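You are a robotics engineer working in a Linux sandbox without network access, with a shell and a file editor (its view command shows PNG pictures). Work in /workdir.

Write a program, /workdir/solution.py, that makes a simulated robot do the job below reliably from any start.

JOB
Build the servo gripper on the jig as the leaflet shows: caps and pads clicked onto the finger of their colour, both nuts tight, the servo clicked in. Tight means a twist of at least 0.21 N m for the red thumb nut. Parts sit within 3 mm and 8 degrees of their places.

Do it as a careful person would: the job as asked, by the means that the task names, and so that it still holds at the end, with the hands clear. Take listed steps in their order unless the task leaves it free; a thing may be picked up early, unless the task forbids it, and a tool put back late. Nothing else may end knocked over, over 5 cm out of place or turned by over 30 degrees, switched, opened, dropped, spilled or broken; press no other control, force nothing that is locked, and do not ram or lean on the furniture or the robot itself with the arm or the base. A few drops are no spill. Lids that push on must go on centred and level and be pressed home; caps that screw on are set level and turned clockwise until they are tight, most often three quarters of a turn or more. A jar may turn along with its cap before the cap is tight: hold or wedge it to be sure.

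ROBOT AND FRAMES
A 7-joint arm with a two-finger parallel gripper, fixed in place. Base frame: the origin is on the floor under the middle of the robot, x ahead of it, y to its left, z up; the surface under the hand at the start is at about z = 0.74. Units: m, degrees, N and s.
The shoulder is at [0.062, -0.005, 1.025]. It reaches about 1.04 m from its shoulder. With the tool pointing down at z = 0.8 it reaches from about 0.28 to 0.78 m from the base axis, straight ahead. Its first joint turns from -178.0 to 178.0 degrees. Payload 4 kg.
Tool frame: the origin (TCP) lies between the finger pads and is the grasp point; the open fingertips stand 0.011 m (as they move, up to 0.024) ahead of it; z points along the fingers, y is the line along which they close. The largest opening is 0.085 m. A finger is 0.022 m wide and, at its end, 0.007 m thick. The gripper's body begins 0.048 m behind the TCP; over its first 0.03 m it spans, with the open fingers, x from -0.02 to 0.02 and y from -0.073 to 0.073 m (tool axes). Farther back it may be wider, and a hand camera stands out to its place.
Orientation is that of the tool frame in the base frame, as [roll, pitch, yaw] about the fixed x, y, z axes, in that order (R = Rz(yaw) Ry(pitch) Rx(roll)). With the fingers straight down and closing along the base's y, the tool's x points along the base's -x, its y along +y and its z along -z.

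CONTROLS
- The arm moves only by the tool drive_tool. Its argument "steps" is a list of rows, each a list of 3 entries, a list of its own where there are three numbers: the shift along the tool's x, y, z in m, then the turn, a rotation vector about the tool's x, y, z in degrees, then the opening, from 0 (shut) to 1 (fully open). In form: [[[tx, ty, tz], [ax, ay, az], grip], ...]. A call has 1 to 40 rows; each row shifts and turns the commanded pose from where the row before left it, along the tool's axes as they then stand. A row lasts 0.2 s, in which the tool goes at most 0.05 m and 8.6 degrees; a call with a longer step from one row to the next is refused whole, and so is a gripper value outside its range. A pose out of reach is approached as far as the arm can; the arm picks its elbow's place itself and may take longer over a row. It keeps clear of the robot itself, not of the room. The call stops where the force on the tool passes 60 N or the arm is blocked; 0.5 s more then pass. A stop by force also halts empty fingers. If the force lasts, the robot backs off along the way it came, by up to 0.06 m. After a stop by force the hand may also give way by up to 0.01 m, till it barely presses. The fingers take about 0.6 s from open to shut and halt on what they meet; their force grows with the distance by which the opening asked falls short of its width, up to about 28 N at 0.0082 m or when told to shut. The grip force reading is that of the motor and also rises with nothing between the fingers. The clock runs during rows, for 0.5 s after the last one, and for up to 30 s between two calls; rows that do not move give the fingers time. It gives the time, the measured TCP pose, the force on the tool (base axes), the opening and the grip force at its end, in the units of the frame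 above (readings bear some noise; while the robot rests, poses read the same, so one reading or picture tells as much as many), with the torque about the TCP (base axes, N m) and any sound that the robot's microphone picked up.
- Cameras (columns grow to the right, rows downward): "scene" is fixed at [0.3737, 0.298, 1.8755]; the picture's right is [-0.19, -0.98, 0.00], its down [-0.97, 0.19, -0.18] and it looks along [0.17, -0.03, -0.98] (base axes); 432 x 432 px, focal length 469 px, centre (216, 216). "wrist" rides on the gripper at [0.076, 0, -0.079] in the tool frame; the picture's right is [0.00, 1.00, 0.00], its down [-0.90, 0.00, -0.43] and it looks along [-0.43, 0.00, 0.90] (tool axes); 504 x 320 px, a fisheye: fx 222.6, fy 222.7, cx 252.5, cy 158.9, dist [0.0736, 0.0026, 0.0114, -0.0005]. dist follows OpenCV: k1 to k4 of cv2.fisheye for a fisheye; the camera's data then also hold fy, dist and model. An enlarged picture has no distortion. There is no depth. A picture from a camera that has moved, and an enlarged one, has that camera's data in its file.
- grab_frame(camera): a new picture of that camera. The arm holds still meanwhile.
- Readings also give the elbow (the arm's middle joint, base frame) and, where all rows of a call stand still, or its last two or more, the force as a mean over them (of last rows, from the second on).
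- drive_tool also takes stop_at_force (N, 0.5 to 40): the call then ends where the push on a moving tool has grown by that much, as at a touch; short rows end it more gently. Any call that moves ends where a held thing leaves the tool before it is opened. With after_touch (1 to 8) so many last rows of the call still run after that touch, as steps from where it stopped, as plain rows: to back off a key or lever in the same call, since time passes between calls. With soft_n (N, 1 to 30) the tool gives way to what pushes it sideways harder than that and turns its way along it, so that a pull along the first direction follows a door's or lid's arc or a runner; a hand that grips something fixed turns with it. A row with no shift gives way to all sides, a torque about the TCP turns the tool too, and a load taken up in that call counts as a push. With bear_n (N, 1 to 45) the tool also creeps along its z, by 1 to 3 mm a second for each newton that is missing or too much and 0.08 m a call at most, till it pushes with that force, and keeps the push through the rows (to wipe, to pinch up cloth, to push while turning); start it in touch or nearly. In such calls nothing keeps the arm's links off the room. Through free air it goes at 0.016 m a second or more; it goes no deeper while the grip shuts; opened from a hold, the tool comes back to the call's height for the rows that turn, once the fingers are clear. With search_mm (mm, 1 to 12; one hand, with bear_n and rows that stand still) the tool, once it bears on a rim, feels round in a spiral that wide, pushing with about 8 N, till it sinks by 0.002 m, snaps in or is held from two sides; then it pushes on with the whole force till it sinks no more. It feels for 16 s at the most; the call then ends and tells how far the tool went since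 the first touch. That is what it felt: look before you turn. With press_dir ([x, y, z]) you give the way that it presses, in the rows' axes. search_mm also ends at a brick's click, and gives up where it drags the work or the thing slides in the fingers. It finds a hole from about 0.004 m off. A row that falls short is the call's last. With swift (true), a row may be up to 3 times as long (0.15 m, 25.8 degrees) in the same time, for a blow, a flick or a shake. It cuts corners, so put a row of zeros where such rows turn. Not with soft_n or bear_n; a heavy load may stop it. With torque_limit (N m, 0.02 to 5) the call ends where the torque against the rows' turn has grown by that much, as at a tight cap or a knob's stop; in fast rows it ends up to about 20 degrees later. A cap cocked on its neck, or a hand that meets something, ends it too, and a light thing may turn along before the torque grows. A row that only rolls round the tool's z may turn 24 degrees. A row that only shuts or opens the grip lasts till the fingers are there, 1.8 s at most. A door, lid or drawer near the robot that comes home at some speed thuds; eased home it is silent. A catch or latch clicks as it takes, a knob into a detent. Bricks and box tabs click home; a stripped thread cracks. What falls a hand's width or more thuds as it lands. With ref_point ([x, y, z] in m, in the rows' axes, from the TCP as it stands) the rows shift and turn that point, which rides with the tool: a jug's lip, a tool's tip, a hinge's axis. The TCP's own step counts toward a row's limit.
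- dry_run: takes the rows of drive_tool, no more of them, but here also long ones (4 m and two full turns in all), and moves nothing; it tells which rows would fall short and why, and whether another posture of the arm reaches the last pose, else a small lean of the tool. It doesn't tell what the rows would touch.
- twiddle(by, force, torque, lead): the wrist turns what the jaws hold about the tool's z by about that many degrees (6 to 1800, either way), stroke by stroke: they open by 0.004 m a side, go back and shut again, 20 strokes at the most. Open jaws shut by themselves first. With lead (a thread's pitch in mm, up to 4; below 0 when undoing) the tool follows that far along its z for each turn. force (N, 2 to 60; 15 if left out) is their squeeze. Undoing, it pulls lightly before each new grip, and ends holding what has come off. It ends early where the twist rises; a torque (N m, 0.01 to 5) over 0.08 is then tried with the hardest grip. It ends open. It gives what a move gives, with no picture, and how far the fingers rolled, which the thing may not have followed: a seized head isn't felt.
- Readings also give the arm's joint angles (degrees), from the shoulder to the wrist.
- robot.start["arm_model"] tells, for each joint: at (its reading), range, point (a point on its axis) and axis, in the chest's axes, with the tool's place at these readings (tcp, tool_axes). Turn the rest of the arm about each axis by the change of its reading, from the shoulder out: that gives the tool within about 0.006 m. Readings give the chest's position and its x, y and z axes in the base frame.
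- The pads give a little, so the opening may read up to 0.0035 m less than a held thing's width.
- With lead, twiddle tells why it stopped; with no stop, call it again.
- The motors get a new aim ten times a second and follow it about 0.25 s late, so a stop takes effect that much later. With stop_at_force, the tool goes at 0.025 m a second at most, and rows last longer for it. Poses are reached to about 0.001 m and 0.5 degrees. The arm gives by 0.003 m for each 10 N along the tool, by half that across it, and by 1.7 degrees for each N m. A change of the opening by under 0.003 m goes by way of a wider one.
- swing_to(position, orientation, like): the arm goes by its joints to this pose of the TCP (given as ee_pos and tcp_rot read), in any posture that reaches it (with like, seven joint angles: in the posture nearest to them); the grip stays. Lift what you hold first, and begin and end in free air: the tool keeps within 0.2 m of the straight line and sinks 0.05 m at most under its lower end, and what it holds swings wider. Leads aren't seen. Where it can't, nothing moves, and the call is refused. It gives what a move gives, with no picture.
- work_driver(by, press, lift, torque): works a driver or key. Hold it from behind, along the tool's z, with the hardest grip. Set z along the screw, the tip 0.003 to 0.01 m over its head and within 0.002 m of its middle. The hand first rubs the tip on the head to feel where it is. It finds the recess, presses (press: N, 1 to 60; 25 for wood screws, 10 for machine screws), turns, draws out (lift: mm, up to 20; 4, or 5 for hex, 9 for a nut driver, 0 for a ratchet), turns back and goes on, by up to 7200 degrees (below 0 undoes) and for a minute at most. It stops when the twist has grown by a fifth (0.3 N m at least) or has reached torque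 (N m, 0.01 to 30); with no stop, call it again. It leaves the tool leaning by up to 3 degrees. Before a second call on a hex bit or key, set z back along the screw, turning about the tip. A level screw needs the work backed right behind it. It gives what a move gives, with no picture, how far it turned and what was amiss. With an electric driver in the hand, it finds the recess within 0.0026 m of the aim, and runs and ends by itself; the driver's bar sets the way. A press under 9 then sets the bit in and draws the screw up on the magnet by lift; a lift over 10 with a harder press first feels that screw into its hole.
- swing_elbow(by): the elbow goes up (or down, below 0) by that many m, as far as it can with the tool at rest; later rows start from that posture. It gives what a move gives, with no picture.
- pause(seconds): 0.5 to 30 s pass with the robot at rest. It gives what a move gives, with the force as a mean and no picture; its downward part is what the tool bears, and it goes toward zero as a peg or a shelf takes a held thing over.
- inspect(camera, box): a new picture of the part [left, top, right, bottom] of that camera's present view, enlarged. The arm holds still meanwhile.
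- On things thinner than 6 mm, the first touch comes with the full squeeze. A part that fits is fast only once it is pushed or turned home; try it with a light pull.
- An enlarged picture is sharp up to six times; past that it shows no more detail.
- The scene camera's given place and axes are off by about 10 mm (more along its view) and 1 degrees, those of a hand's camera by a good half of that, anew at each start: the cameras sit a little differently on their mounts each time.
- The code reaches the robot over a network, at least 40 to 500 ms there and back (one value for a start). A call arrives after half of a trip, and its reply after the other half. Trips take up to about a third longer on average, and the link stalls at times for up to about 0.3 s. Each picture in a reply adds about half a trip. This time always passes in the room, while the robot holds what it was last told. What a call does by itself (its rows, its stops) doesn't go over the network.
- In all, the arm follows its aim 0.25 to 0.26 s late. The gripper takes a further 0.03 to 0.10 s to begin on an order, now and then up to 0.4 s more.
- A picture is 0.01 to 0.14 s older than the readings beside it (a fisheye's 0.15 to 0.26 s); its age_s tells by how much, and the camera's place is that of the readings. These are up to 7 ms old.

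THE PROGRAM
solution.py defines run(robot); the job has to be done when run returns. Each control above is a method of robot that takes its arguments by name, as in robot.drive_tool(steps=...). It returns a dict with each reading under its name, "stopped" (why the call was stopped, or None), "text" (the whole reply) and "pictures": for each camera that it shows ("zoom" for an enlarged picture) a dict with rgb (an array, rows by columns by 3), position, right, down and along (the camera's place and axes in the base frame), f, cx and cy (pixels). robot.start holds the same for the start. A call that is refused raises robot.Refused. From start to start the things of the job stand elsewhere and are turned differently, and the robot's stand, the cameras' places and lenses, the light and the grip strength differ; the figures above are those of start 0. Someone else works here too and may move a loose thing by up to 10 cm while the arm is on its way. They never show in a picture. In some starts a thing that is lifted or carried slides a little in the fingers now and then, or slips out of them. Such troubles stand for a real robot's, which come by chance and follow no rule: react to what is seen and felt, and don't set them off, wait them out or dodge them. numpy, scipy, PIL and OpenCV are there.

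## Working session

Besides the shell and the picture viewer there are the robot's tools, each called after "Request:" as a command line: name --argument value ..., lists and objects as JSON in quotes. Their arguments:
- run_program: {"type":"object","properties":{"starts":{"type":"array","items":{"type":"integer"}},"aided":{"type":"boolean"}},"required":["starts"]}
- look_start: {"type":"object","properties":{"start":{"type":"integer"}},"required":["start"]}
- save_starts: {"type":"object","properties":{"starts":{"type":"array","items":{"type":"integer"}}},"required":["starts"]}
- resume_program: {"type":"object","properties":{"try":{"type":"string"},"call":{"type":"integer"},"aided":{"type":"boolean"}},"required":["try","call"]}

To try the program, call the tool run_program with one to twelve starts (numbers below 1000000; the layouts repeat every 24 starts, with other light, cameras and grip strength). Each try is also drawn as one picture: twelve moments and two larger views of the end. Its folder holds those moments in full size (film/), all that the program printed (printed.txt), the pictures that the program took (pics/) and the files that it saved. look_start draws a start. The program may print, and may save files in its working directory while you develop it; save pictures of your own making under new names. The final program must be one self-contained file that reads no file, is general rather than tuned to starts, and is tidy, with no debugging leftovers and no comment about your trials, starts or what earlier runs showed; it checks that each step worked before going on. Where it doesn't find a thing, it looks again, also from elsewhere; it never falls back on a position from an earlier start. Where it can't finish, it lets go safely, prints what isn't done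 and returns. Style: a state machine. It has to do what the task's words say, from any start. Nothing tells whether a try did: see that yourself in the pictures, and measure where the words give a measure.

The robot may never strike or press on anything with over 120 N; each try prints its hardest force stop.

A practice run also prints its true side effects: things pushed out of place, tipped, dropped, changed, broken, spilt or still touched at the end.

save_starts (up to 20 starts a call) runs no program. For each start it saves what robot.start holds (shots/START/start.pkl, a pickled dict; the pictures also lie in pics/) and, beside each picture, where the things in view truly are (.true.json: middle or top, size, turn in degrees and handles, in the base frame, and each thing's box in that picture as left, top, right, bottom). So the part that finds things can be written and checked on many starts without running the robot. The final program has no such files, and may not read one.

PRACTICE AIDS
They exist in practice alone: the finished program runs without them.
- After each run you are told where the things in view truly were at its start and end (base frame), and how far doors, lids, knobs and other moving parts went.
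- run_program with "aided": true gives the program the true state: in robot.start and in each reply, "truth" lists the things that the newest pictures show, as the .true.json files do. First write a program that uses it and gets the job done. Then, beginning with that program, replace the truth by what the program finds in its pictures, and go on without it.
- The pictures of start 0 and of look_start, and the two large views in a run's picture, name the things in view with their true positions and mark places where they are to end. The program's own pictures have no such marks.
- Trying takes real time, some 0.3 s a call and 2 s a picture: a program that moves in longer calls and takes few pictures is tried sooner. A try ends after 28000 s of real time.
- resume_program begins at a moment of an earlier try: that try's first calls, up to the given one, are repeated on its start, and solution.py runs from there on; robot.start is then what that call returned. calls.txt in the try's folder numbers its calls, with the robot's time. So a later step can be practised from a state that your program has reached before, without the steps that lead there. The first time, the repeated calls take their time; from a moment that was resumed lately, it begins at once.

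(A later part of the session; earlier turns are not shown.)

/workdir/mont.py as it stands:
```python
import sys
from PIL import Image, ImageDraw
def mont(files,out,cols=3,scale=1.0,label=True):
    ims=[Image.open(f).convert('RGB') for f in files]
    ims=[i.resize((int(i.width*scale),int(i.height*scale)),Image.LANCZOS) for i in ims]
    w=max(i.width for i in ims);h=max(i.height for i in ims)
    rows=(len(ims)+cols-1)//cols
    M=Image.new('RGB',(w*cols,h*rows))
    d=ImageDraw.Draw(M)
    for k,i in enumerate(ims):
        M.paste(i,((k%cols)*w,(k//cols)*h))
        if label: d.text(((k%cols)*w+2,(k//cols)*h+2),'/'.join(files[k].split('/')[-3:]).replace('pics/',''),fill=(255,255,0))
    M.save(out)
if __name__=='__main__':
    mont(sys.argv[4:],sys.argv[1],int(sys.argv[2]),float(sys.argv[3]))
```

View /workdir/tmp/a.png

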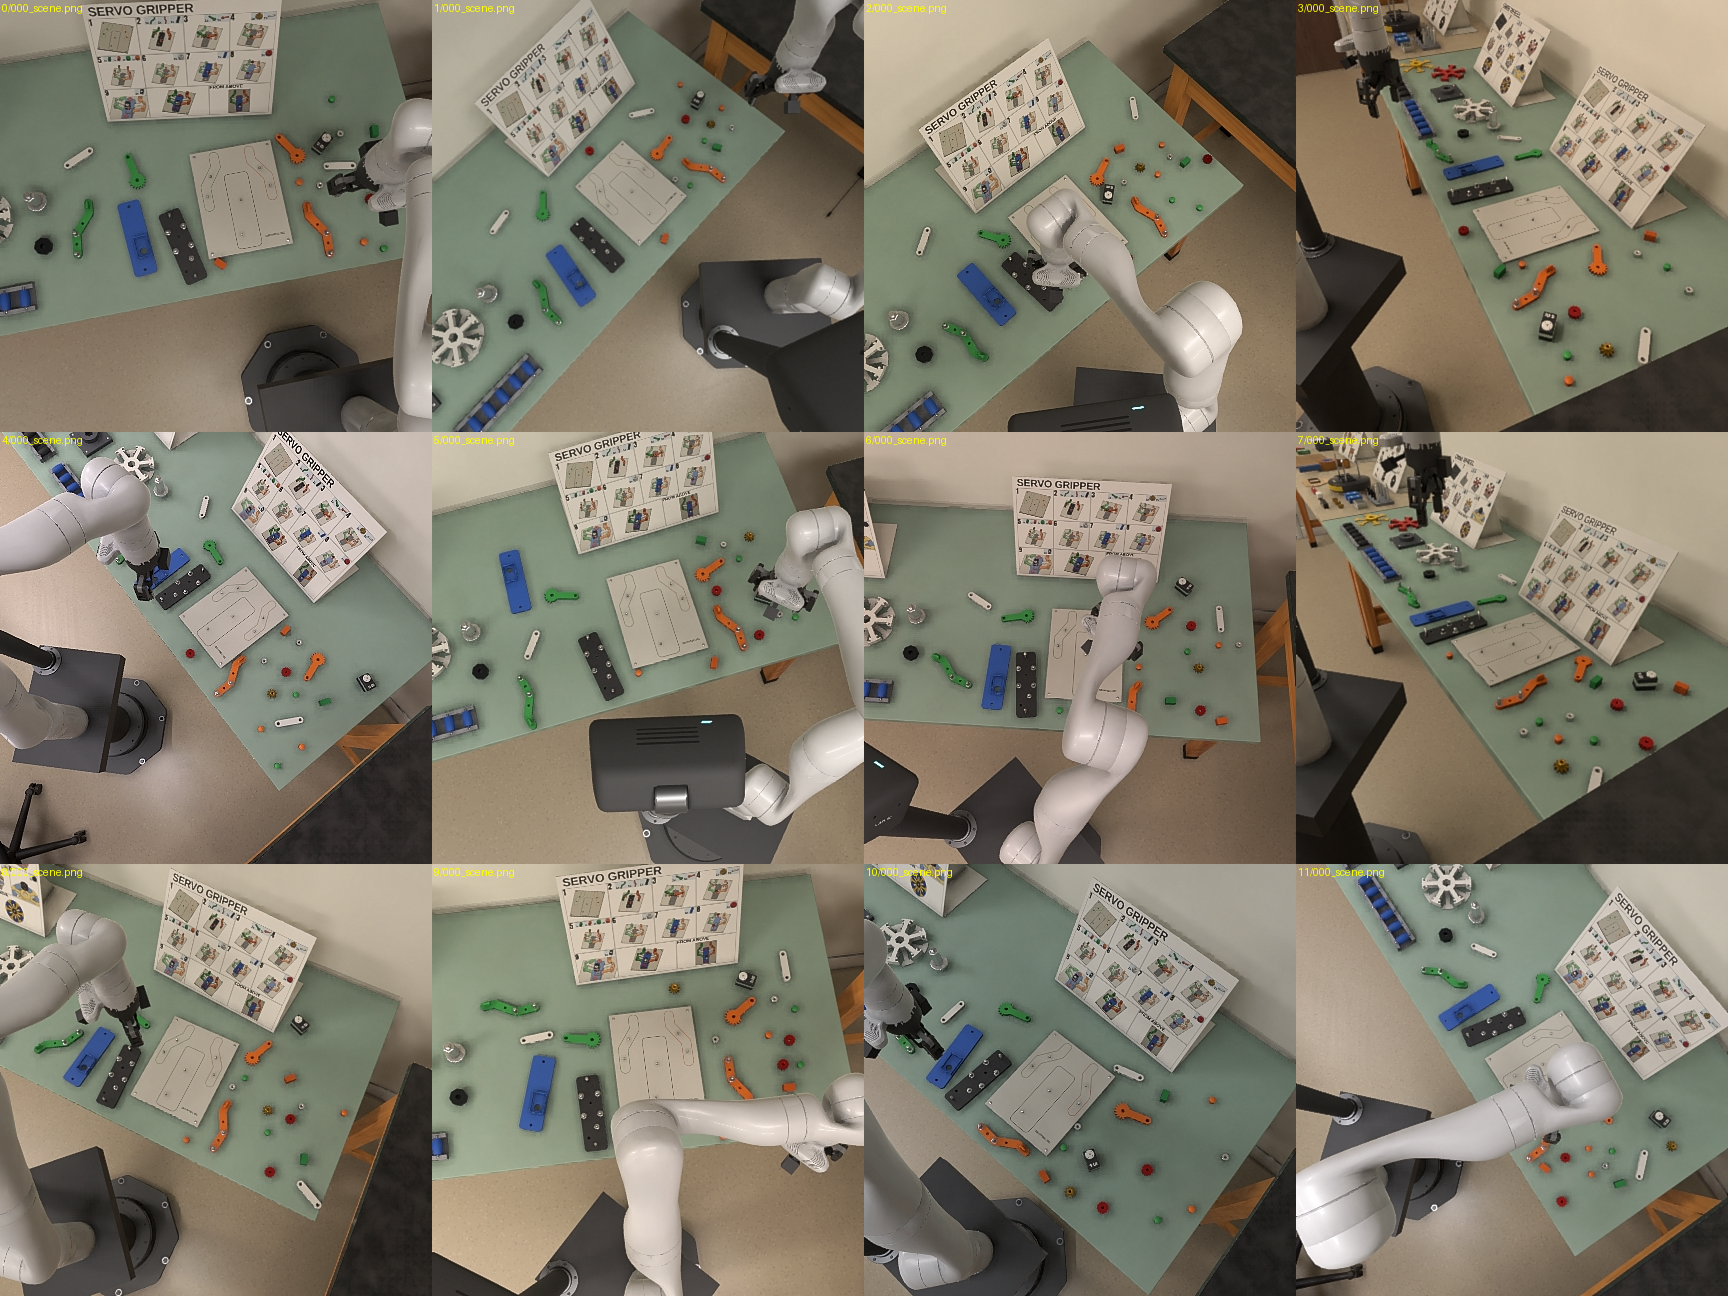

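View /workdir/tmp/b.png

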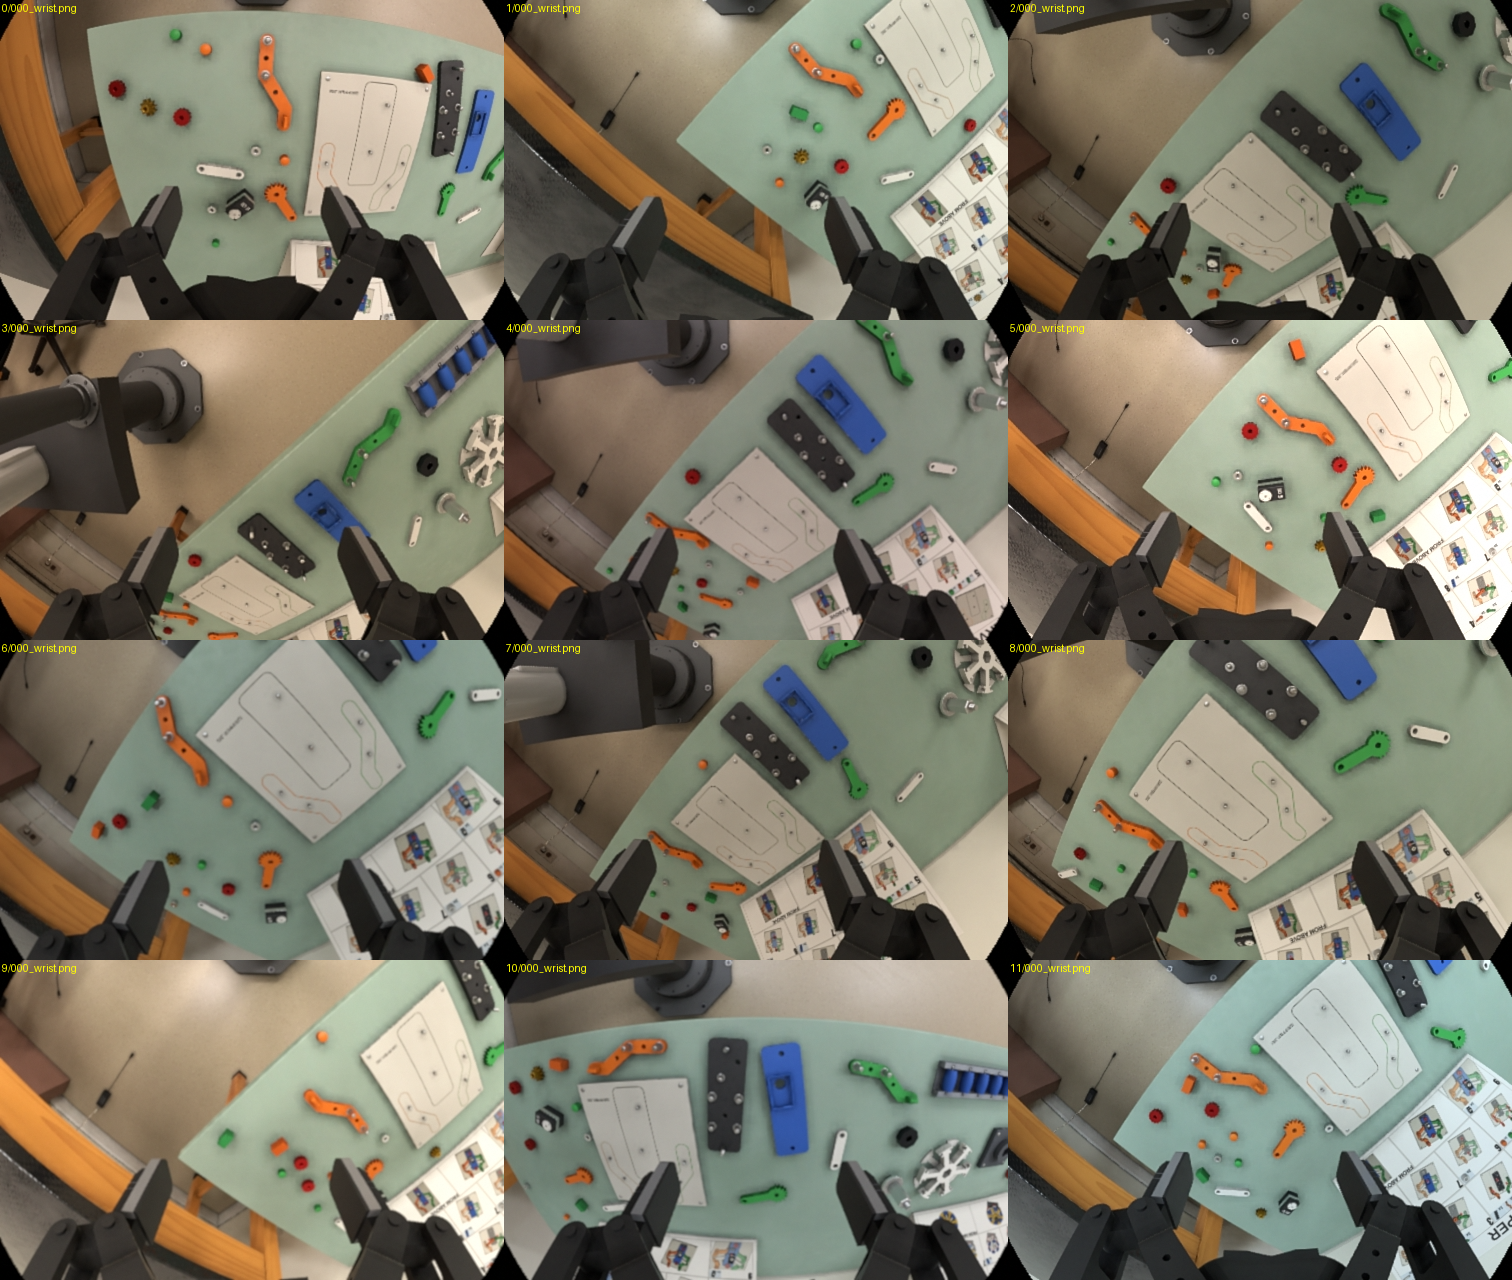

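```bash
cd /workdir; python3 - <<'EOF'
import json,pickle,numpy as np
from scipy.spatial.transform import Rotation as Ro
np.set_printoptions(precision=4,suppress=True,linewidth=200)
for s in range(12):
    st=pickle.load(open(f'shots/{s}/start.pkl','rb'))
    p=st['pictures']['wrist']
    R=Ro.from_euler('xyz',st['tcp_rot'],degrees=True).as_matrix()
    am=st['arm_model']
    print(s,R.T@(np.array(p['position'])-st['ee_pos']),R.T@p['right'],R.T@p['along'],p['f'],p['cx'],p['cy'],p['dist'],am['point'][0],am['point'][1])
for s in range(12):
    th={}
    for c in('scene','wrist'):
        for t in json.load(open(f'shots/{s}/pics/000_{c}.true.json'))['things']:
            th[(t['name'],tuple(t['centre']))]=t
    out=[]
    for t in th.values():
        c=np.array(t['centre'][:2])-[0.06,0]
        out.append((round(float(np.hypot(*c)),3),t['name'],int(np.degrees(np.arctan2(c[1],c[0])))))
    out.sort(reverse=True)
    pal=[t for t in th.values() if 'palm' in t['name']][0]
    print(s,'palm',pal['centre'],pal['yaw'],out[:5],out[-1])
print(st.keys(), st['pictures']['wrist'].keys())
print(st['arm_model'])
EOF
```

```text
0 [ 0.0767  0.0005 -0.0788] [-0.0014  1.     -0.0005] [-0.4317 -0.0002  0.902 ] 222.6 252.5 158.9 [ 0.0736  0.0026  0.0114 -0.0005] [0.06, 0.0, -0.1284] [0.0619, -0.005, 0.0]
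1 [ 0.0776  0.0002 -0.0799] [0.0013 1.     0.0013] [-0.4311 -0.0005  0.9023] 222.6 252.5 158.9 [ 0.0736  0.0026  0.0114 -0.0005] [0.06, 0.0, -0.1284] [0.0573, -0.0046, 0.0]
2 [ 0.0775  0.     -0.08  ] [0.0001 1.     0.0002] [-0.43   -0.      0.9028] 222.6 252.5 158.9 [ 0.0736  0.0026  0.0114 -0.0005] [0.06, 0.0, -0.1284] [0.0636, -0.004, 0.0]
3 [ 0.0772  0.0005 -0.0799] [-0.0004  1.     -0.0011] [-0.4302  0.0009  0.9027] 222.6 252.5 158.9 [ 0.0736  0.0026  0.0114 -0.0005] [0.06, 0.0, -0.1284] [0.0653, 0.0006, 0.0]
4 [ 0.0763  0.0006 -0.0799] [0.0009 1.     0.0005] [-0.4311 -0.      0.9023] 222.6 252.5 158.9 [ 0.0736  0.0026  0.0114 -0.0005] [0.06, 0.0, -0.1284] [0.0645, -0.003, 0.0]
5 [ 0.0774 -0.0005 -0.0799] [-0.001   1.     -0.0008] [-0.4292  0.0002  0.9033] 222.6 252.5 158.9 [ 0.0736  0.0026  0.0114 -0.0005] [0.06, 0.0, -0.1284] [0.0588, -0.0052, 0.0]
6 [ 0.077  -0.0008 -0.0798] [ 0.0007  1.     -0.0002] [-0.4305  0.0005  0.9026] 222.6 252.5 158.9 [ 0.0736  0.0026  0.0114 -0.0005] [0.06, 0.0, -0.1284] [0.0609, -0.0053, 0.0]
7 [ 0.0762 -0.0001 -0.0797] [0.0006 1.     0.0003] [-0.4303 -0.0001  0.9027] 222.6 252.5 158.9 [ 0.0736  0.0026  0.0114 -0.0005] [0.06, 0.0, -0.1284] [0.0651, -0.0016, 0.0]
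8 [ 0.0772 -0.0001 -0.0799] [-0.0002  1.     -0.0013] [-0.4289  0.0011  0.9034] 222.6 252.5 158.9 [ 0.0736  0.0026  0.0114 -0.0005] [0.06, 0.0, -0.1284] [0.0645, -0.0029, 0.0]
9 [ 0.0773 -0.0005 -0.0798] [-0.0002  1.     -0.0018] [-0.4312  0.0014  0.9023] 222.6 252.5 158.9 [ 0.0736  0.0026  0.0114 -0.0005] [0.06, 0.0, -0.1284] [0.0636, -0.004, 0.0]
10 [ 0.0768 -0.0004 -0.0798] [-0.0019  1.      0.0004] [-0.4298 -0.0012  0.903 ] 222.6 252.5 158.9 [ 0.0736  0.0026  0.0114 -0.0005] [0.06, 0.0, -0.1284] [0.0641, -0.0034, 0.0]
11 [ 0.0765  0.0002 -0.08  ] [ 0.0016  1.     -0.0013] [-0.4315  0.0019  0.9021] 222.6 252.5 158.9 [ 0.0736  0.0026  0.0114 -0.0005] [0.06, 0.0, -0.1284] [0.0618, -0.0051, 0.0]
0 palm [0.524, 0.331, 0.759] -77.0 [(0.913, 'white link', 36), (0.791, 'green gear arm', 32), (0.788, 'green finger', 45), (0.778, 'green retaining cap', -8), (0.682, 'metal spacer', -9)] (0.396, 'green retaining cap', -22)
1 palm [0.225, 0.515, 0.759] -47.0 [(0.841, 'white link', 73), (0.739, 'green gear arm', 67), (0.695, 'white link', 32), (0.655, 'green finger', 89), (0.605, 'orange retaining cap', 10)] (0.362, 'orange fingertip pad', 61)
2 palm [0.372, 0.352, 0.759] -38.0 [(0.886, 'white link', 6), (0.77, 'white link', 58), (0.758, 'orange retaining cap', 1), (0.746, 'orange fingertip pad', 11), (0.72, 'metal spacer', 0)] (0.47, 'black palm plate', 48)
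3 palm [0.237, 0.512, 0.759] -48.0 [(0.832, 'metal spacer', 24), (0.823, 'white link', 79), (0.817, 'orange fingertip pad', 37), (0.811, 'green retaining cap', 29), (0.776, 'green gear arm', 71)] (0.481, 'orange retaining cap', 36)
4 palm [0.322, 0.455, 0.759] -45.0 [(0.8, 'white link', 68), (0.739, 'green fingertip pad', 11), (0.73, 'orange gear arm', 20), (0.711, 'metal spacer', 26), (0.688, 'orange fingertip pad', 30)] (0.48, 'orange finger', 23)
5 palm [0.183, 0.471, 0.759] -36.0 [(0.83, 'blue cover plate', 74), (0.715, 'brass pinion', 24), (0.712, 'green gear arm', 69), (0.686, 'metal spacer', 30), (0.671, 'orange retaining cap', 15)] (0.345, 'orange fingertip pad', 37)
6 palm [0.309, 0.35, 0.759] -39.0 [(0.804, 'white link', 9), (0.775, 'metal spacer', 2), (0.735, 'orange retaining cap', 6), (0.708, 'orange gear arm', 20), (0.707, 'white link', 64)] (0.356, 'green retaining cap', 40)
7 palm [0.206, 0.45, 0.759] -45.0 [(0.799, 'white link', 73), (0.798, 'orange fingertip pad', 24), (0.658, 'green gear arm', 71), (0.614, 'orange gear arm', 35), (0.591, 'green finger', 95)] (0.375, 'orange retaining cap', 61)
8 palm [0.272, 0.386, 0.759] -41.0 [(0.767, 'orange retaining cap', 5), (0.712, 'white link', 67), (0.696, 'orange fingertip pad', 18), (0.686, 'orange gear arm', 27), (0.675, 'metal spacer', 11)] (0.368, 'orange retaining cap', 24)
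9 palm [0.293, 0.355, 0.759] -44.0 [(0.861, 'white link', 13), (0.766, 'metal spacer', 12), (0.766, 'green retaining cap', 8), (0.758, 'green finger', 65), (0.727, 'brass pinion', 32)] (0.39, 'orange retaining cap', 10)
10 palm [0.366, 0.282, 0.759] -95.0 [(0.681, 'orange retaining cap', -18), (0.631, 'metal spacer', -30), (0.621, 'white link', 49), (0.617, 'green gear arm', 34), (0.605, 'green finger', 62)] (0.23, 'orange fingertip pad', -3)
11 palm [0.291, 0.491, 0.759] -54.0 [(0.831, 'brass pinion', 18), (0.739, 'white link', 15), (0.733, 'white link', 78), (0.725, 'green gear arm', 61), (0.672, 'metal spacer', 35)] (0.466, 'green retaining cap', 32)
dict_keys(['stopped', 'text', 'clock', 'ee_pos', 'tcp_rot', 'ft_force', 'torque', 'finger_gap', 'grasp_force', 'joint angles', 'elbow', 'chest position', 'chest axes', 'pictures', 'arm_model']) dict_keys(['position', 'right', 'down', 'along', 'f', 'cx', 'cy', 'fy', 'dist', 'model', 'age_s', 'rgb'])
{'at': [19.2, 27.15, -20.17, 73.92, 9.17, 80.47, 141.18], 'range': [[-175.0, 175.0], [-126.0, 126.0], [-175.0, 175.0], [2.0, 145.0], [-175.0, 175.0], [-117.0, 117.0], [-175.0, 175.0]], 'point': [[0.06, 0.0, -0.1284], [0.0618, -0.0051, 0.0], [0.1545, 0.0205, 0.1872], [0.2414, 0.0571, 0.3754], [0.3977, 0.1909, 0.342], [0.479, 0.2566, 0.3245], [0.4789, 0.2568, 0.157]], 'axis': [[0.0, 0.0, 1.0], [-0.3289, 0.9444, 0.0], [-0.431, -0.1501, -0.8898], [-0.5984, 0.7856, 0.1573], [-0.7684, -0.6184, 0.1651], [-0.6269, 0.7791, 0.0002], [-0.0003, -0.0004, 1.0]], 'slides': [False, False, False, False, False, False, False], 'tcp': [0.479, 0.2569, 0.015], 'tool_axes': [[-1.0, -0.0001, -0.0003], [-0.0001, 1.0, 0.0004], [0.0003, 0.0004, -1.0]]}
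```

```bash
cd /workdir; mkdir -p dev; cat > dev/xlib.py <<'EOF'
import numpy as np, pickle, time, os
from scipy.spatial.transform import Rotation as Ro
np.set_printoptions(precision=4,suppress=True,linewidth=200)
def rot(e): return Ro.from_euler('xyz',e,degrees=True).as_matrix()
def Rz(d): return Ro.from_euler('z',d,degrees=True).as_matrix()
def Ry(d): return Ro.from_euler('y',d,degrees=True).as_matrix()
def Rx(d): return Ro.from_euler('x',d,degrees=True).as_matrix()
def down(yaw,lean=0):
    return Rz(yaw)@np.diag([1.,-1,-1])@Ry(lean)
class X:
    def __init__(s,robot):
        s.r=robot; s.take(robot.start); s.grip=1.0; s.log=[]
    def take(s,o):
        if 'ee_pos' in o:
            s.o=o; s.p=np.array(o['ee_pos']); s.R=rot(o['tcp_rot']); s.q=np.array(o['joint angles'])
        return o
    def rows(s,p,R,step=0.04,ang=8,grip=None):
        g=s.grip if grip is None else grip
        rv=Ro.from_matrix(s.R.T@R).as_rotvec(degrees=True)
        n=int(max(1,np.ceil(np.linalg.norm(p-s.p)/step),np.ceil(np.linalg.norm(rv)/ang)))
        out=[];Rc=s.R.copy();dR=Ro.from_rotvec(rv/n,degrees=True).as_matrix()
        for i in range(n):
            out.append([(Rc.T@(p-s.p)/n).tolist(),(rv/n).tolist(),g]);Rc=Rc@dR
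        return out
    def go(s,p,R,step=0.04,**kw):
        rows=s.rows(np.array(p,float),R,step)
        o=s.take(s.r.drive_tool(steps=rows,**kw))
        return o
    def swing(s,p,R,like=None):
        kw={} if like is None else {'like':list(like)}
        return s.take(s.r.swing_to(position=list(map(float,p)),orientation=Ro.from_matrix(R).as_euler('xyz',degrees=True).tolist(),**kw))
    def zoom(s,box,tag=''):
        o=s.r.inspect(camera='wrist',box=box)
        z=o['pictures']['zoom']; s.log.append(dict(tag=tag,box=box,pic=z,p=s.p,R=s.R,q=s.q,truth=o.get('truth')))
        return o
    def frame(s,tag=''):
        o=s.r.grab_frame(camera='wrist')
        z=o['pictures']['wrist']; s.log.append(dict(tag=tag,box=None,pic=z,p=s.p,R=s.R,q=s.q,truth=o.get('truth')))
        return o
    def save(s): pickle.dump(s.log,open('log.pkl','wb'))
EOF
cat > solution.py <<'EOF'
import sys,os
print(os.getcwd(), __file__ if '__file__' in globals() else None)
sys.path.insert(0,'/workdir/dev')
from xlib import *
def run(robot):
    x=X(robot)
    t=time.time()
    for p,R in [([0.60,0.17,0.95],down(180)),([0.60,0.17,0.90],down(180,25.5)),([0.60,0.17,0.90],down(135)),([0.55,0.17,0.88],down(90))]:
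        o=x.go(p,R)
        print(o['text'],list(o['pictures']),time.time()-t)
        o=x.frame();print(o['text'],list(o),time.time()-t)
        w=o['pictures']['wrist']
        print('mount',x.R.T@(w['position']-x.p),x.R.T@w['right'],x.R.T@w['along'])
        o=x.zoom([126,20,378,180]);print(o['text'],time.time()-t)
        w=o['pictures']['zoom']
        print({k:v for k,v in w.items() if k!='rgb'},w['rgb'].shape,[t['name'] for t in o['truth']])
        print('mount',x.R.T@(w['position']-x.p),x.R.T@w['right'],x.R.T@w['along'])
    o=x.zoom([200,60,300,160]);w=o['pictures']['zoom'];print({k:v for k,v in w.items() if k!='rgb'},w['rgb'].shape,[t['name'] for t in o['truth']])
    o=x.zoom([0,0,504,320]);w=o['pictures']['zoom'];print({k:v for k,v in w.items() if k!='rgb'},w['rgb'].shape)
    o=x.zoom([20,20,120,120]);w=o['pictures']['zoom'];print({k:v for k,v in w.items() if k!='rgb'},w['rgb'].shape)
    o=robot.dry_run(steps=[[[0,-0.5,0],[0,0,0],1]]);print(o)
    o=robot.dry_run(steps=[[[0,0,0],[0,0,170],1],[[0,0,0],[0,0,170],1]]);print(o)
    x.save()
EOF
```

```text
(no output)
```

Request:
run_program --starts '[0]' --aided true

```text
start 0: the program ran to its end; ended at 8 s after 17 calls; force stops 0; side effects: none; picture: runs/003_start0/film.png
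truly, at the start (base frame, m): black palm plate middle [0.524, 0.331, 0.759], turned -77.0 degrees; orange finger middle [0.503, -0.003, 0.754], turned -93.0 degrees; orange gear arm middle [0.719, 0.017, 0.745], turned 7.0 degrees; white link middle [0.65, -0.093, 0.745], turned -99.0 degrees; green finger middle [0.612, 0.562, 0.754], turned -94.0 degrees; green gear arm middle [0.73, 0.421, 0.745], turned -143.0 degrees; white link middle [0.79, 0.548, 0.745], turned 115.0 degrees; brass pinion middle [0.535, -0.206, 0.749], turned -95.0 degrees; blue cover plate middle [0.565, 0.437, 0.747], turned -85.0 degrees; metal spacer middle [0.732, -0.114, 0.746], turned -107.0 degrees; metal spacer middle [0.61, -0.032, 0.746], turned -174.0 degrees; orange retaining cap middle [0.628, 0.017, 0.747], turned 168.0 degrees; orange retaining cap middle [0.451, -0.105, 0.747], turned 32.0 degrees; orange fingertip pad middle [0.464, 0.25, 0.75], turned -45.0 degrees; green retaining cap middle [0.427, -0.149, 0.747], turned 113.0 degrees; green retaining cap middle [0.829, -0.116, 0.747], turned 62.0 degrees
truly, at the end (base frame, m): black palm plate middle [0.524, 0.331, 0.759], turned -77.0 degrees; orange finger middle [0.503, -0.003, 0.754], turned -93.0 degrees; orange gear arm middle [0.719, 0.017, 0.745], turned 7.0 degrees; white link middle [0.65, -0.093, 0.745], turned -99.0 degrees; green finger middle [0.612, 0.562, 0.754], turned -94.0 degrees; green gear arm middle [0.73, 0.421, 0.745], turned -143.0 degrees; white link middle [0.79, 0.548, 0.745], turned 115.0 degrees; brass pinion middle [0.535, -0.206, 0.749], turned -95.0 degrees; blue cover plate middle [0.565, 0.437, 0.747], turned -85.0 degrees; metal spacer middle [0.732, -0.114, 0.746], turned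 -107.0 degrees; metal spacer middle [0.61, -0.032, 0.746], turned -174.0 degrees; orange retaining cap middle [0.628, 0.017, 0.747], turned 168.0 degrees; orange retaining cap middle [0.451, -0.105, 0.747], turned 32.0 degrees; orange fingertip pad middle [0.464, 0.25, 0.75], turned -45.0 degrees; green retaining cap middle [0.427, -0.149, 0.747], turned 113.0 degrees; green retaining cap middle [0.829, -0.116, 0.747], turned 62.0 degrees
t 6, 7 at its end (1 is at the shoulder); short by 0.001 m and 170.0 degrees; another posture of the arm reaches the last pose)', 'truth': [{'name': 'black palm plate', 'centre': [0.524, 0.331, 0.759], 'size': [0.056, 0.186, 0.038], 'yaw': -77.0, 'tilt': 0, 'foot_top_z': [0.74, 0.778]}, {'name': 'orange finger', 'centre': [0.503, -0.003, 0.754], 'size': [0.054, 0.144, 0.028], 'yaw': -93.0, 'tilt': 0, 'foot_top_z': [0.74, 0.768]}, {'name': 'orange gear arm', 'centre': [0.719, 0.017, 0.745], 'size': [0.09, 0.058, 0.01], 'yaw': 7.0, 'tilt': 0, 'foot_top_z': [0.74, 0.75]}, {'name': 'white link', 'centre': [0.65, -0.093, 0.745], 'size': [0.083, 0.018, 0.01], 'yaw': -99.0, 'tilt': 0, 'foot_top_z': [0.74, 0.75]}, {'name': 'green finger', 'centre': [0.612, 0.562, 0.754], 'size': [0.054, 0.144, 0.028], 'yaw': -94.0, 'tilt': 0, 'foot_top_z': [0.74, 0.768]}, {'name': 'green gear arm', 'centre': [0.73, 0.421, 0.745], 'size': [0.09, 0.058, 0.01], 'yaw': -143.0, 'tilt': 0, 'foot_top_z': [0.74, 0.75]}, {'name': 'white link', 'centre': [0.79, 0.548, 0.745], 'size': [0.083, 0.018, 0.01], 'yaw': 115.0, 'tilt': 0, 'foot_top_z': [0.74, 0.75]}, {'name': 'brass pinion', 'centre': [0.535, -0.206, 0.749], 'size': [0.028, 0.029, 0.019], 'yaw': -95.0, 'tilt': 0, 'foot_top_z': [0.74, 0.759]}, {'name': 'blue cover plate', 'centre': [0.565, 0.437, 0.747], 'size':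 [0.056, 0.186, 0.014], 'yaw': -85.0, 'tilt': 0, 'foot_top_z': [0.74, 0.754]}, {'name': 'metal spacer', 'centre': [0.732, -0.114, 0.746], 'size': [0.016, 0.016, 0.012], 'yaw': -107.0, 'tilt': 0, 'foot_top_z': [0.74, 0.752]}, {'name': 'metal spacer', 'centre': [0.61, -0.032, 0.746], 'size': [0.016, 0.016, 0.012], 'yaw': -174.0, 'tilt': 0, 'foot_top_z': [0.74, 0.752]}, {'name': 'orange retaining cap', 'centre': [0.628, 0.017, 0.747], 'size': [0.016, 0.016, 0.014], 'yaw': 168.0, 'tilt': 0, 'foot_top_z': [0.74, 0.754]}, {'name': 'orange retaining cap', 'centre': [0.451, -0.105, 0.747], 'size': [0.016, 0.016, 0.014], 'yaw': 32.0, 'tilt': 0, 'foot_top_z': [0.74, 0.754]}, {'name': 'orange fingertip pad', 'centre': [0.464, 0.25, 0.75], 'size': [0.016, 0.028, 0.021], 'yaw': -45.0, 'tilt': 0, 'foot_top_z': [0.74, 0.761]}, {'name': 'green retaining cap', 'centre': [0.427, -0.149, 0.747], 'size': [0.016, 0.016, 0.014], 'yaw': 113.0, 'tilt': 0, 'foot_top_z': [0.74, 0.754]}, {'name': 'green retaining cap', 'centre': [0.829, -0.116, 0.747], 'size': [0.016, 0.016, 0.014], 'yaw': 62.0, 'tilt': 0, 'foot_top_z': [0.74, 0.754]}], 'pictures': {}}
```

```bash
cd /workdir; cut -c1-700 runs/003_start0/printed.txt | grep -v -e '^chest' -e '^elbow' ; ls runs/003_start0 runs/003_start0/pics; cat runs/003_start0/calls.txt | tr '\n' ';'
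```

```text
/workdir/runs/003_start0 solution.py
clock: 1.8
ee_pos: [0.6025, 0.1719, 0.9469]
tcp_rot: [-179.7, -0.1, 179.9]
ft_force: [0.4, -0.6, -0.6]
torque: [0.05, 0.01, 0.0]
finger_gap: 0.0851
grasp_force: 0.1
joint angles: [40.6, 45.4, 48.5, 68.4, -32.6, 79.6, -175.7]
joints allow a turn about the tool's z of: [0.0, -360.0]
taken ['stopped', 'text', 'taken', 'truth', 'pictures'] 3.351609230041504
mount [ 0.0769  0.0003 -0.0794] [ 0.0006  1.     -0.0041] [-0.433   0.0039  0.9013]
1.63 times; it has an f, cx and cy of its own 5.091277122497559
{'position': array([0.5257, 0.1722, 1.0265]), 'right': array([ 0.0014,  1.    , -0.    ]), 'down': array([ 0.902 , -0.0013,  0.4318]), 'along': array([ 0.4318, -0.0007, -0.902 ]), 'f': 363.2, 'cx': 253.0, 'cy': 371.9, 'age_s': 0.178} (504, 504, 3) ['black palm plate', 'orange finger', 'orange gear arm', 'white link', 'green finger', 'green gear arm', 'white link', 'brass pinion', 'blue cover plate', 'metal spacer', 'metal spacer', 'orange retaining cap', 'orange retaining cap', 'orange fingertip pad', 'green retaining cap', 'green retaining cap']
mount [ 0.0769 -0.0003 -0.0795] [ 0.0003  1.     -0.0052] [-0.4334  0.0048  0.9012]
clock: 3.9
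ee_pos: [0.5987, 0.1691, 0.9056]
tcp_rot: [179.6, -23.0, -179.9]
ft_force: [0.1, -0.5, 1.1]
torque: [0.0, 0.01, 0.0]
finger_gap: 0.0851
grasp_force: 0.1
joint angles: [29.8, 68.5, 67.0, 37.5, -57.6, 117.0, -175.2]
out of reach, approached as far as the arm can: row 4 (row 4: joint 6, 7 at its end (1 is at the shoulder); short by 0.003 m and 2.0 degrees)
joints allow a turn about the tool's z of: [0.0, -360.0]
taken ['stopped', 'text', 'taken', 'truth', 'pictures'] 7.859164476394653
mount [ 0.0768  0.     -0.079 ] [-0.0004  1.     -0.0009] [-0.4314  0.0006  0.9021]
1.63 times; it has an f, cx and cy of its own 9.435098648071289
{'position': array([0.5589, 0.1684, 1.0083]), 'right': array([0.0019, 1.    , 0.0073]), 'down': array([ 0.999 , -0.0022,  0.0443]), 'along': array([ 0.0443,  0.0072, -0.999 ]), 'f': 363.2, 'cx': 253.0, 'cy': 371.9, 'age_s': 0.175} (504, 504, 3) ['black palm plate', 'orange finger', 'orange gear arm', 'white link', 'green finger', 'green gear arm', 'white link', 'brass pinion', 'blue cover plate', 'metal spacer', 'metal spacer', 'orange retaining cap', 'orange retaining cap', 'orange fingertip pad', 'green retaining cap', 'green retaining cap']
mount [ 0.0768 -0.0001 -0.079 ] [-0.0005  1.     -0.0012] [-0.4311  0.0008  0.9023]
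clock: 5.4
ee_pos: [0.5966, 0.1683, 0.9045]
tcp_rot: [-178.6, -18.2, 170.4]
ft_force: [0.1, 0.3, -0.5]
torque: [-0.03, 0.05, 0.02]
finger_gap: 0.0851
grasp_force: 0.0
joint angles: [36.3, 71.3, 86.0, 48.8, -70.4, 117.3, -175.4]
out of reach, approached as far as the arm can: row 2 (row 2: joint 6, 7 at its end (1 is at the shoulder); short by 0.002 m and 4.0 degrees)
joints allow a turn about the tool's z of: [0.0, -360.0]
taken ['stopped', 'text', 'taken', 'truth', 'pictures'] 12.359439134597778
mount [ 0.0769  0.0002 -0.0789] [-0.0016  1.     -0.0011] [-0.4314  0.0003  0.9021]
1.63 times; it has an f, cx and cy of its own 13.593049764633179
{'position': array([0.5493, 0.1783, 1.0033]), 'right': array([ 0.1609,  0.9868, -0.0226]), 'down': array([ 0.9794, -0.1567,  0.1274]), 'along': array([ 0.1221, -0.0427, -0.9916]), 'f': 363.2, 'cx': 253.0, 'cy': 371.9, 'age_s': 0.185} (504, 504, 3) ['black palm plate', 'orange finger', 'orange gear arm', 'white link', 'green finger', 'green gear arm', 'white link', 'brass pinion', 'blue cover plate', 'metal spacer', 'metal spacer', 'orange retaining cap', 'orange retaining cap', 'orange fingertip pad', 'green retaining cap', 'green retaining cap']
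mount [ 0.0767  0.     -0.0788] [-0.0014  1.0001 -0.0011] [-0.4308  0.0003  0.9024]
clock: 6.8
ee_pos: [0.5952, 0.1671, 0.9031]
tcp_rot: [-178.6, -17.8, 169.4]
ft_force: [0.3, 0.6, -0.6]
torque: [0.02, -0.01, -0.01]
finger_gap: 0.0851
grasp_force: 0.0
joint angles: [37.0, 71.7, 87.6, 50.4, -71.4, 117.4, -175.1]
out of reach, approached as far as the arm can: row 1 (row 1: joint 6, 7 at its end (1 is at the shoulder); short by 0.003 m and 6.0 degrees)
joints allow a turn about the tool's z of: [0.0, -360.0]
taken ['stopped', 'text', 'taken', 'truth', 'pictures'] 15.606549978256226
mount [ 0.077   0.0005 -0.0792] [-0.0015  1.0001 -0.0005] [-0.4319 -0.0001  0.9019]
1.63 times; it has an f, cx and cy of its own 16.84760618209839
{'position': array([0.5475, 0.1785, 1.002 ]), 'right': array([ 0.1779,  0.9838, -0.0231]), 'down': array([ 0.9756, -0.1732,  0.1353]), 'along': array([ 0.1291, -0.0466, -0.9905]), 'f': 363.2, 'cx': 253.0, 'cy': 371.9, 'age_s': 0.198} (504, 504, 3) ['black palm plate', 'orange finger', 'orange gear arm', 'white link', 'green finger', 'green gear arm', 'white link', 'brass pinion', 'blue cover plate', 'metal spacer', 'metal spacer', 'orange retaining cap', 'orange retaining cap', 'orange fingertip pad', 'green retaining cap', 'green retaining cap']
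mount [ 0.0769  0.0005 -0.0792] [-0.0012  1.     -0.0006] [-0.4318 -0.      0.9019]
{'position': array([0.5475, 0.1785, 1.002 ]), 'right': array([ 0.1779,  0.9838, -0.0231]), 'down': array([ 0.9756, -0.1732,  0.1354]), 'along': array([ 0.1292, -0.0465, -0.9905]), 'f': 1049.2, 'cx': 264.9, 'cy': 498.8, 'age_s': 0.175} (504, 504, 3) ['black palm plate', 'orange finger', 'orange gear arm', 'white link', 'green finger', 'green gear arm', 'white link', 'brass pinion', 'blue cover plate', 'metal spacer', 'metal spacer', 'orange retaining cap', 'orange retaining cap', 'orange fingertip pad', 'green retaining cap', 'green retaining cap']
{'position': array([0.5475, 0.1785, 1.0021]), 'right': array([ 0.1779,  0.9838, -0.023 ]), 'down': array([ 0.9756, -0.1732,  0.1355]), 'along': array([ 0.1293, -0.0464, -0.9905]), 'f': 117.5, 'cx': 251.8, 'cy': 251.8, 'age_s': 0.202} (504, 504, 3)
{'position': array([0.5475, 0.1785, 1.0021]), 'right': array([ 0.1779,  0.9838, -0.0229]), 'down': array([ 0.9755, -0.1733,  0.1355]), 'along': array([ 0.1293, -0.0464, -0.9905]), 'f': 501.1, 'cx': 835.2, 'cy': 550.0, 'age_s': 0.175} (504, 504, 3)
{'stopped': None, 'text': 'every row is in reach', 'every row is in reach': '', 'truth': [{'name': 'black palm plate', 'centre': [0.524, 0.331, 0.759], 'size': [0.056, 0.186, 0.038], 'yaw': -77.0, 'tilt': 0, 'foot_top_z': [0.74, 0.778]}, {'name': 'orange finger', 'centre': [0.503, -0.003, 0.754], 'size': [0.054, 0.144, 0.028], 'yaw': -93.0, 'tilt': 0, 'foot_top_z': [0.74, 0.768]}, {'name': 'orange gear arm', 'centre': [0.719, 0.017, 0.745], 'size': [0.09, 0.058, 0.01], 'yaw': 7.0, 'tilt': 0, 'foot_top_z': [0.74, 0.75]}, {'name': 'white link', 'centre': [0.65, -0.093, 0.745], 'size': [0.083, 0.018, 0.01], 'yaw': -99.0, 'tilt': 0, 'foot_top_z': [0.74, 0.75]}, {'name':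 'green finger', 'centre':
{'stopped': None, 'text': 'would fall short: row 1, 2 (row 1: joint 6, 7 at its end (1 is at the shoulder); short by 0.001 m and 170.0 degrees; another posture of the arm reaches the last pose)', 'would fall short': 'row 1, 2 (row 1: joint 6, 7 at its end (1 is at the shoulder); short by 0.001 m and 170.0 degrees; another posture of the arm reaches the last pose)', 'truth': [{'name': 'black palm plate', 'centre': [0.524, 0.331, 0.759], 'size': [0.056, 0.186, 0.038], 'yaw': -77.0, 'tilt': 0, 'foot_top_z': [0.74, 0.778]}, {'name': 'orange finger', 'centre': [0.503, -0.003, 0.754], 'size': [0.054, 0.144, 0.028], 'yaw': -93.0, 'tilt': 0, 'foot_top_z': [0.74, 0.768]}, {'name': 'orange gear arm', 
runs/003_start0:
calls.txt
film
film.png
log.pkl
pics
printed.txt
solution.py

runs/003_start0/pics:
000_scene.json
000_scene.png
000_wrist.json
000_wrist.png
002_wrist.json
002_wrist.png
003_zoom.json
003_zoom.png
005_wrist.json
005_wrist.png
006_zoom.json
006_zoom.png
009_wrist.json
009_wrist.png
010_zoom.json
010_zoom.png
012_wrist.json
012_wrist.png
013_zoom.json
013_zoom.png
014_zoom.json
014_zoom.png
015_zoom.json
015_zoom.png
016_zoom.json
016_zoom.png
1 1.8 s drive_tool;2 2.0 s grab_frame;3 2.3 s inspect;4 3.9 s drive_tool;5 4.0 s grab_frame;6 4.3 s inspect;7 5.4 s drive_tool;8 5.6 s grab_frame;9 5.8 s inspect;10 6.8 s drive_tool;11 6.9 s grab_frame;12 7.2 s inspect;13 7.4 s inspect;14 7.7 s inspect;15 7.9 s inspect;16 8.1 s dry_run;17 8.3 s dry_run;
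```

```bash
cd /workdir; python3 mont.py tmp/a.png 3 1.0 runs/003_start0/pics/{002_wrist,003_zoom,006_zoom,014_zoom,015_zoom,016_zoom}.png
```

```text
(no output)
```

View /workdir/tmp/a.png

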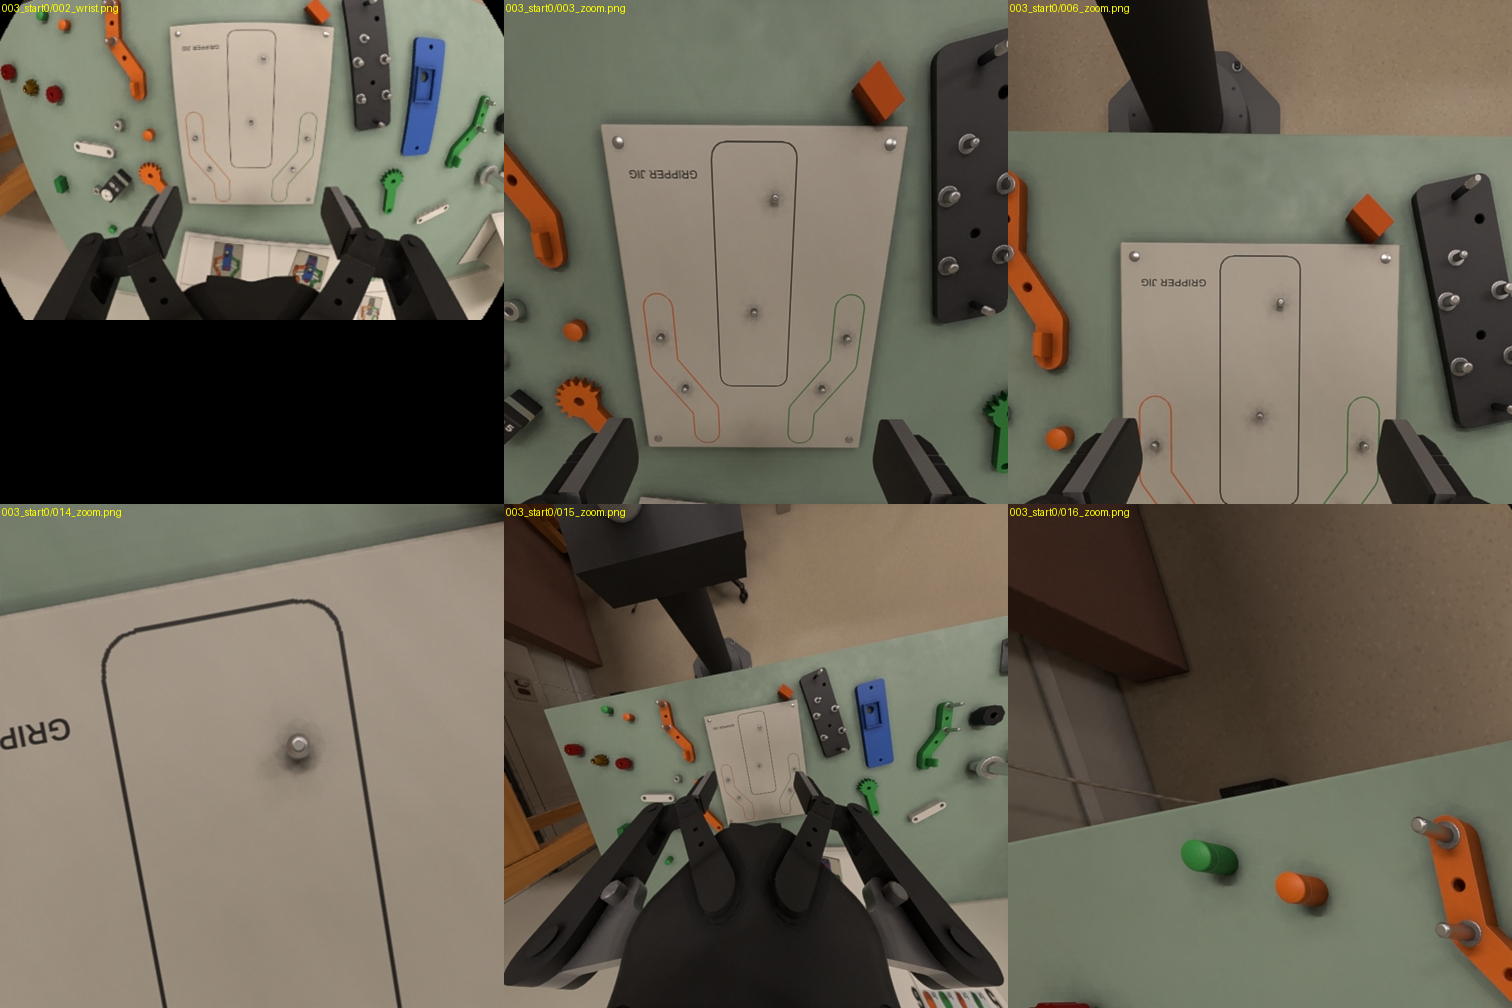

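```bash
cd /workdir; cat >> dev/xlib.py <<'EOF'

class Kin:
    def __init__(s,start):
        m=start['arm_model']; A=np.array(start['chest axes']).T; c=np.array(start['chest position'])
        s.at=np.array(m['at']); s.lim=np.array(m['range']); s.pt=np.array(m['point'])@A.T+c
        s.ax=np.array(m['axis'])@A.T; s.ax/=np.linalg.norm(s.ax,axis=1)[:,None]
        s.tcp=A@m['tcp']+c; s.R=A@np.array(m['tool_axes']).T
    def fk(s,q):
        R=np.eye(3);t=np.zeros(3);P=[];Ax=[]
        Rs=Ro.from_rotvec(s.ax*np.radians(q-s.at)[:,None]).as_matrix()
        for i in range(7):
            P.append(R@s.pt[i]+t);Ax.append(R@s.ax[i])
            t=t+R@(s.pt[i]-Rs[i]@s.pt[i]);R=R@Rs[i]
        return R@s.tcp+t,R@s.R,np.array(P),np.array(Ax)
    def ik(s,p,R,q0=None,margin=4):
        az=np.degrees(np.arctan2(p[1]-s.pt[0][1],p[0]-s.pt[0][0]))
        if q0 is None:
            q7=(np.degrees(np.arctan2(R[1,1],R[0,1]))+90-az+180)%360-180
            q0=np.array([az,45,0,70,0,60,q7])
        q=np.array(q0,float);lo=s.lim[:,0]+margin;hi=s.lim[:,1]-margin
        for it in range(60):
            a,B,P,Ax=s.fk(q)
            e=np.r_[p-a,0.3*Ro.from_matrix(R@B.T).as_rotvec()]
            if np.linalg.norm(e)<2e-4: return q
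            J=np.r_[np.cross(Ax,a-P).T,0.3*Ax.T]
            d=np.degrees(J.T@np.linalg.solve(J@J.T+1e-4*np.eye(6),e))
            q=np.clip(q+d*min(1,20/np.abs(d).max()),lo,hi)
        return None
CAM=np.array([0.077,0,-0.08]); CAMR=np.array([[0,1,0],[-0.9026,0,-0.4305],[-0.4305,0,0.9026]])
def fish(w,P):
    c=np.array([w['right'],w['down'],w['along']])@(np.array(P)-w['position'])
    r=np.hypot(c[0],c[1]);th=np.arctan2(r,c[2]);k=[0.0736, 0.0026, 0.0114, -0.0005]
    d=th*(1+k[0]*th**2+k[1]*th**4+k[2]*th**6+k[3]*th**8)
    return np.array([252.5,158.9])+222.6*d*c[:2]/max(r,1e-9)
def aim(x,P,half,tag):
    w=dict(position=x.p+x.R@CAM,right=x.R@CAMR[0],down=x.R@CAMR[1],along=x.R@CAMR[2])
    u=fish(w,P);h=max(40,222.6*half/np.linalg.norm(P-w['position']))
    box=[max(0,u[0]-h),max(0,u[1]-h),min(504,u[0]+h),min(320,u[1]+h)]
    return x.zoom([int(round(b)) for b in box],tag)
def view_pose(P,yaw,dist,lean=0,off=0):
    """camera at dist from P; ray is 'off' degrees from the camera axis, away from the fingers"""
    R=down(yaw,lean);a=np.radians(25.5-off)
    ray=R@np.array([-np.sin(a),0,np.cos(a)])
    return np.array(P)-dist*ray-R@CAM,R
def move(x,k,p,R):
    q=k.ik(p,R)
    if q is None: print('no ik',p);return False
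    try: x.swing(p,R,q)
    except Exception as e: print('refused',e);return False
    x.take(x.r.pause(seconds=0.5))
    return True
EOF
cat > solution.py <<'EOF'
import sys,os
sys.path.insert(0,'/workdir/dev')
from xlib import *
def run(robot):
    x=X(robot);k=Kin(robot.start)
    t=time.time()
    J=np.array([0.607,0.152,0.745])
    for yaw,lean,dist,off in [(15,0,0.3,10),(105,0,0.3,10),(170,0,0.3,10),(-75,0,0.3,10),(-140,0,0.3,10),(15,-20,0.3,10),(60,15,0.26,10)]:
        p,R=view_pose(J,yaw,dist,lean,off)
        if move(x,k,p,R):
            print(p,x.p,x.o['tcp_rot'],x.q,k.fk(x.q)[0]-x.p,time.time()-t)
            o=aim(x,J,0.16,'jig');w=o['pictures']['zoom']
            print('mount',x.R.T@(w['position']-x.p),x.R.T@w['right'],x.R.T@w['along'])
    things={'palm':([0.524,0.331,0.75],0.105),'ofinger':([0.503,-0.003,0.75],0.08),'ogear':([0.719,0.017,0.745],0.055),'link':([0.65,-0.093,0.745],0.05),
     'pinion':([0.535,-0.206,0.75],0.025),'nut':([0.552,-0.14,0.745],0.03),'cover':([0.565,0.437,0.747],0.105),'spacer':([0.61,-0.032,0.746],0.02),'cap':([0.451,-0.105,0.747],0.02),'pad':([0.464,0.25,0.75],0.025),
     'servo':([0.715,-0.062,0.76],0.04),'ggear':([0.73,0.421,0.745],0.055),'gfinger':([0.612,0.562,0.754],0.08)}
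    for n,(P,h) in things.items():
        P=np.array(P);az=np.degrees(np.arctan2(P[1],P[0]-.06))
        d=0.2 if h>0.06 else 0.17
        for dy,lean,off in [(0,0,25),(90,0,5),(170,0,0),(-90,0,0),(170,-25,0),(-100,-25,0)]:
            p,R=view_pose(P,az+dy,d+(0.03 if lean else 0),lean,off)
            if p[2]<0.81: p[2]=0.81
            if move(x,k,p,R): aim(x,P,h,n)
    x.save()
    print(time.time()-t)
EOF
```

```text
(no output)
```

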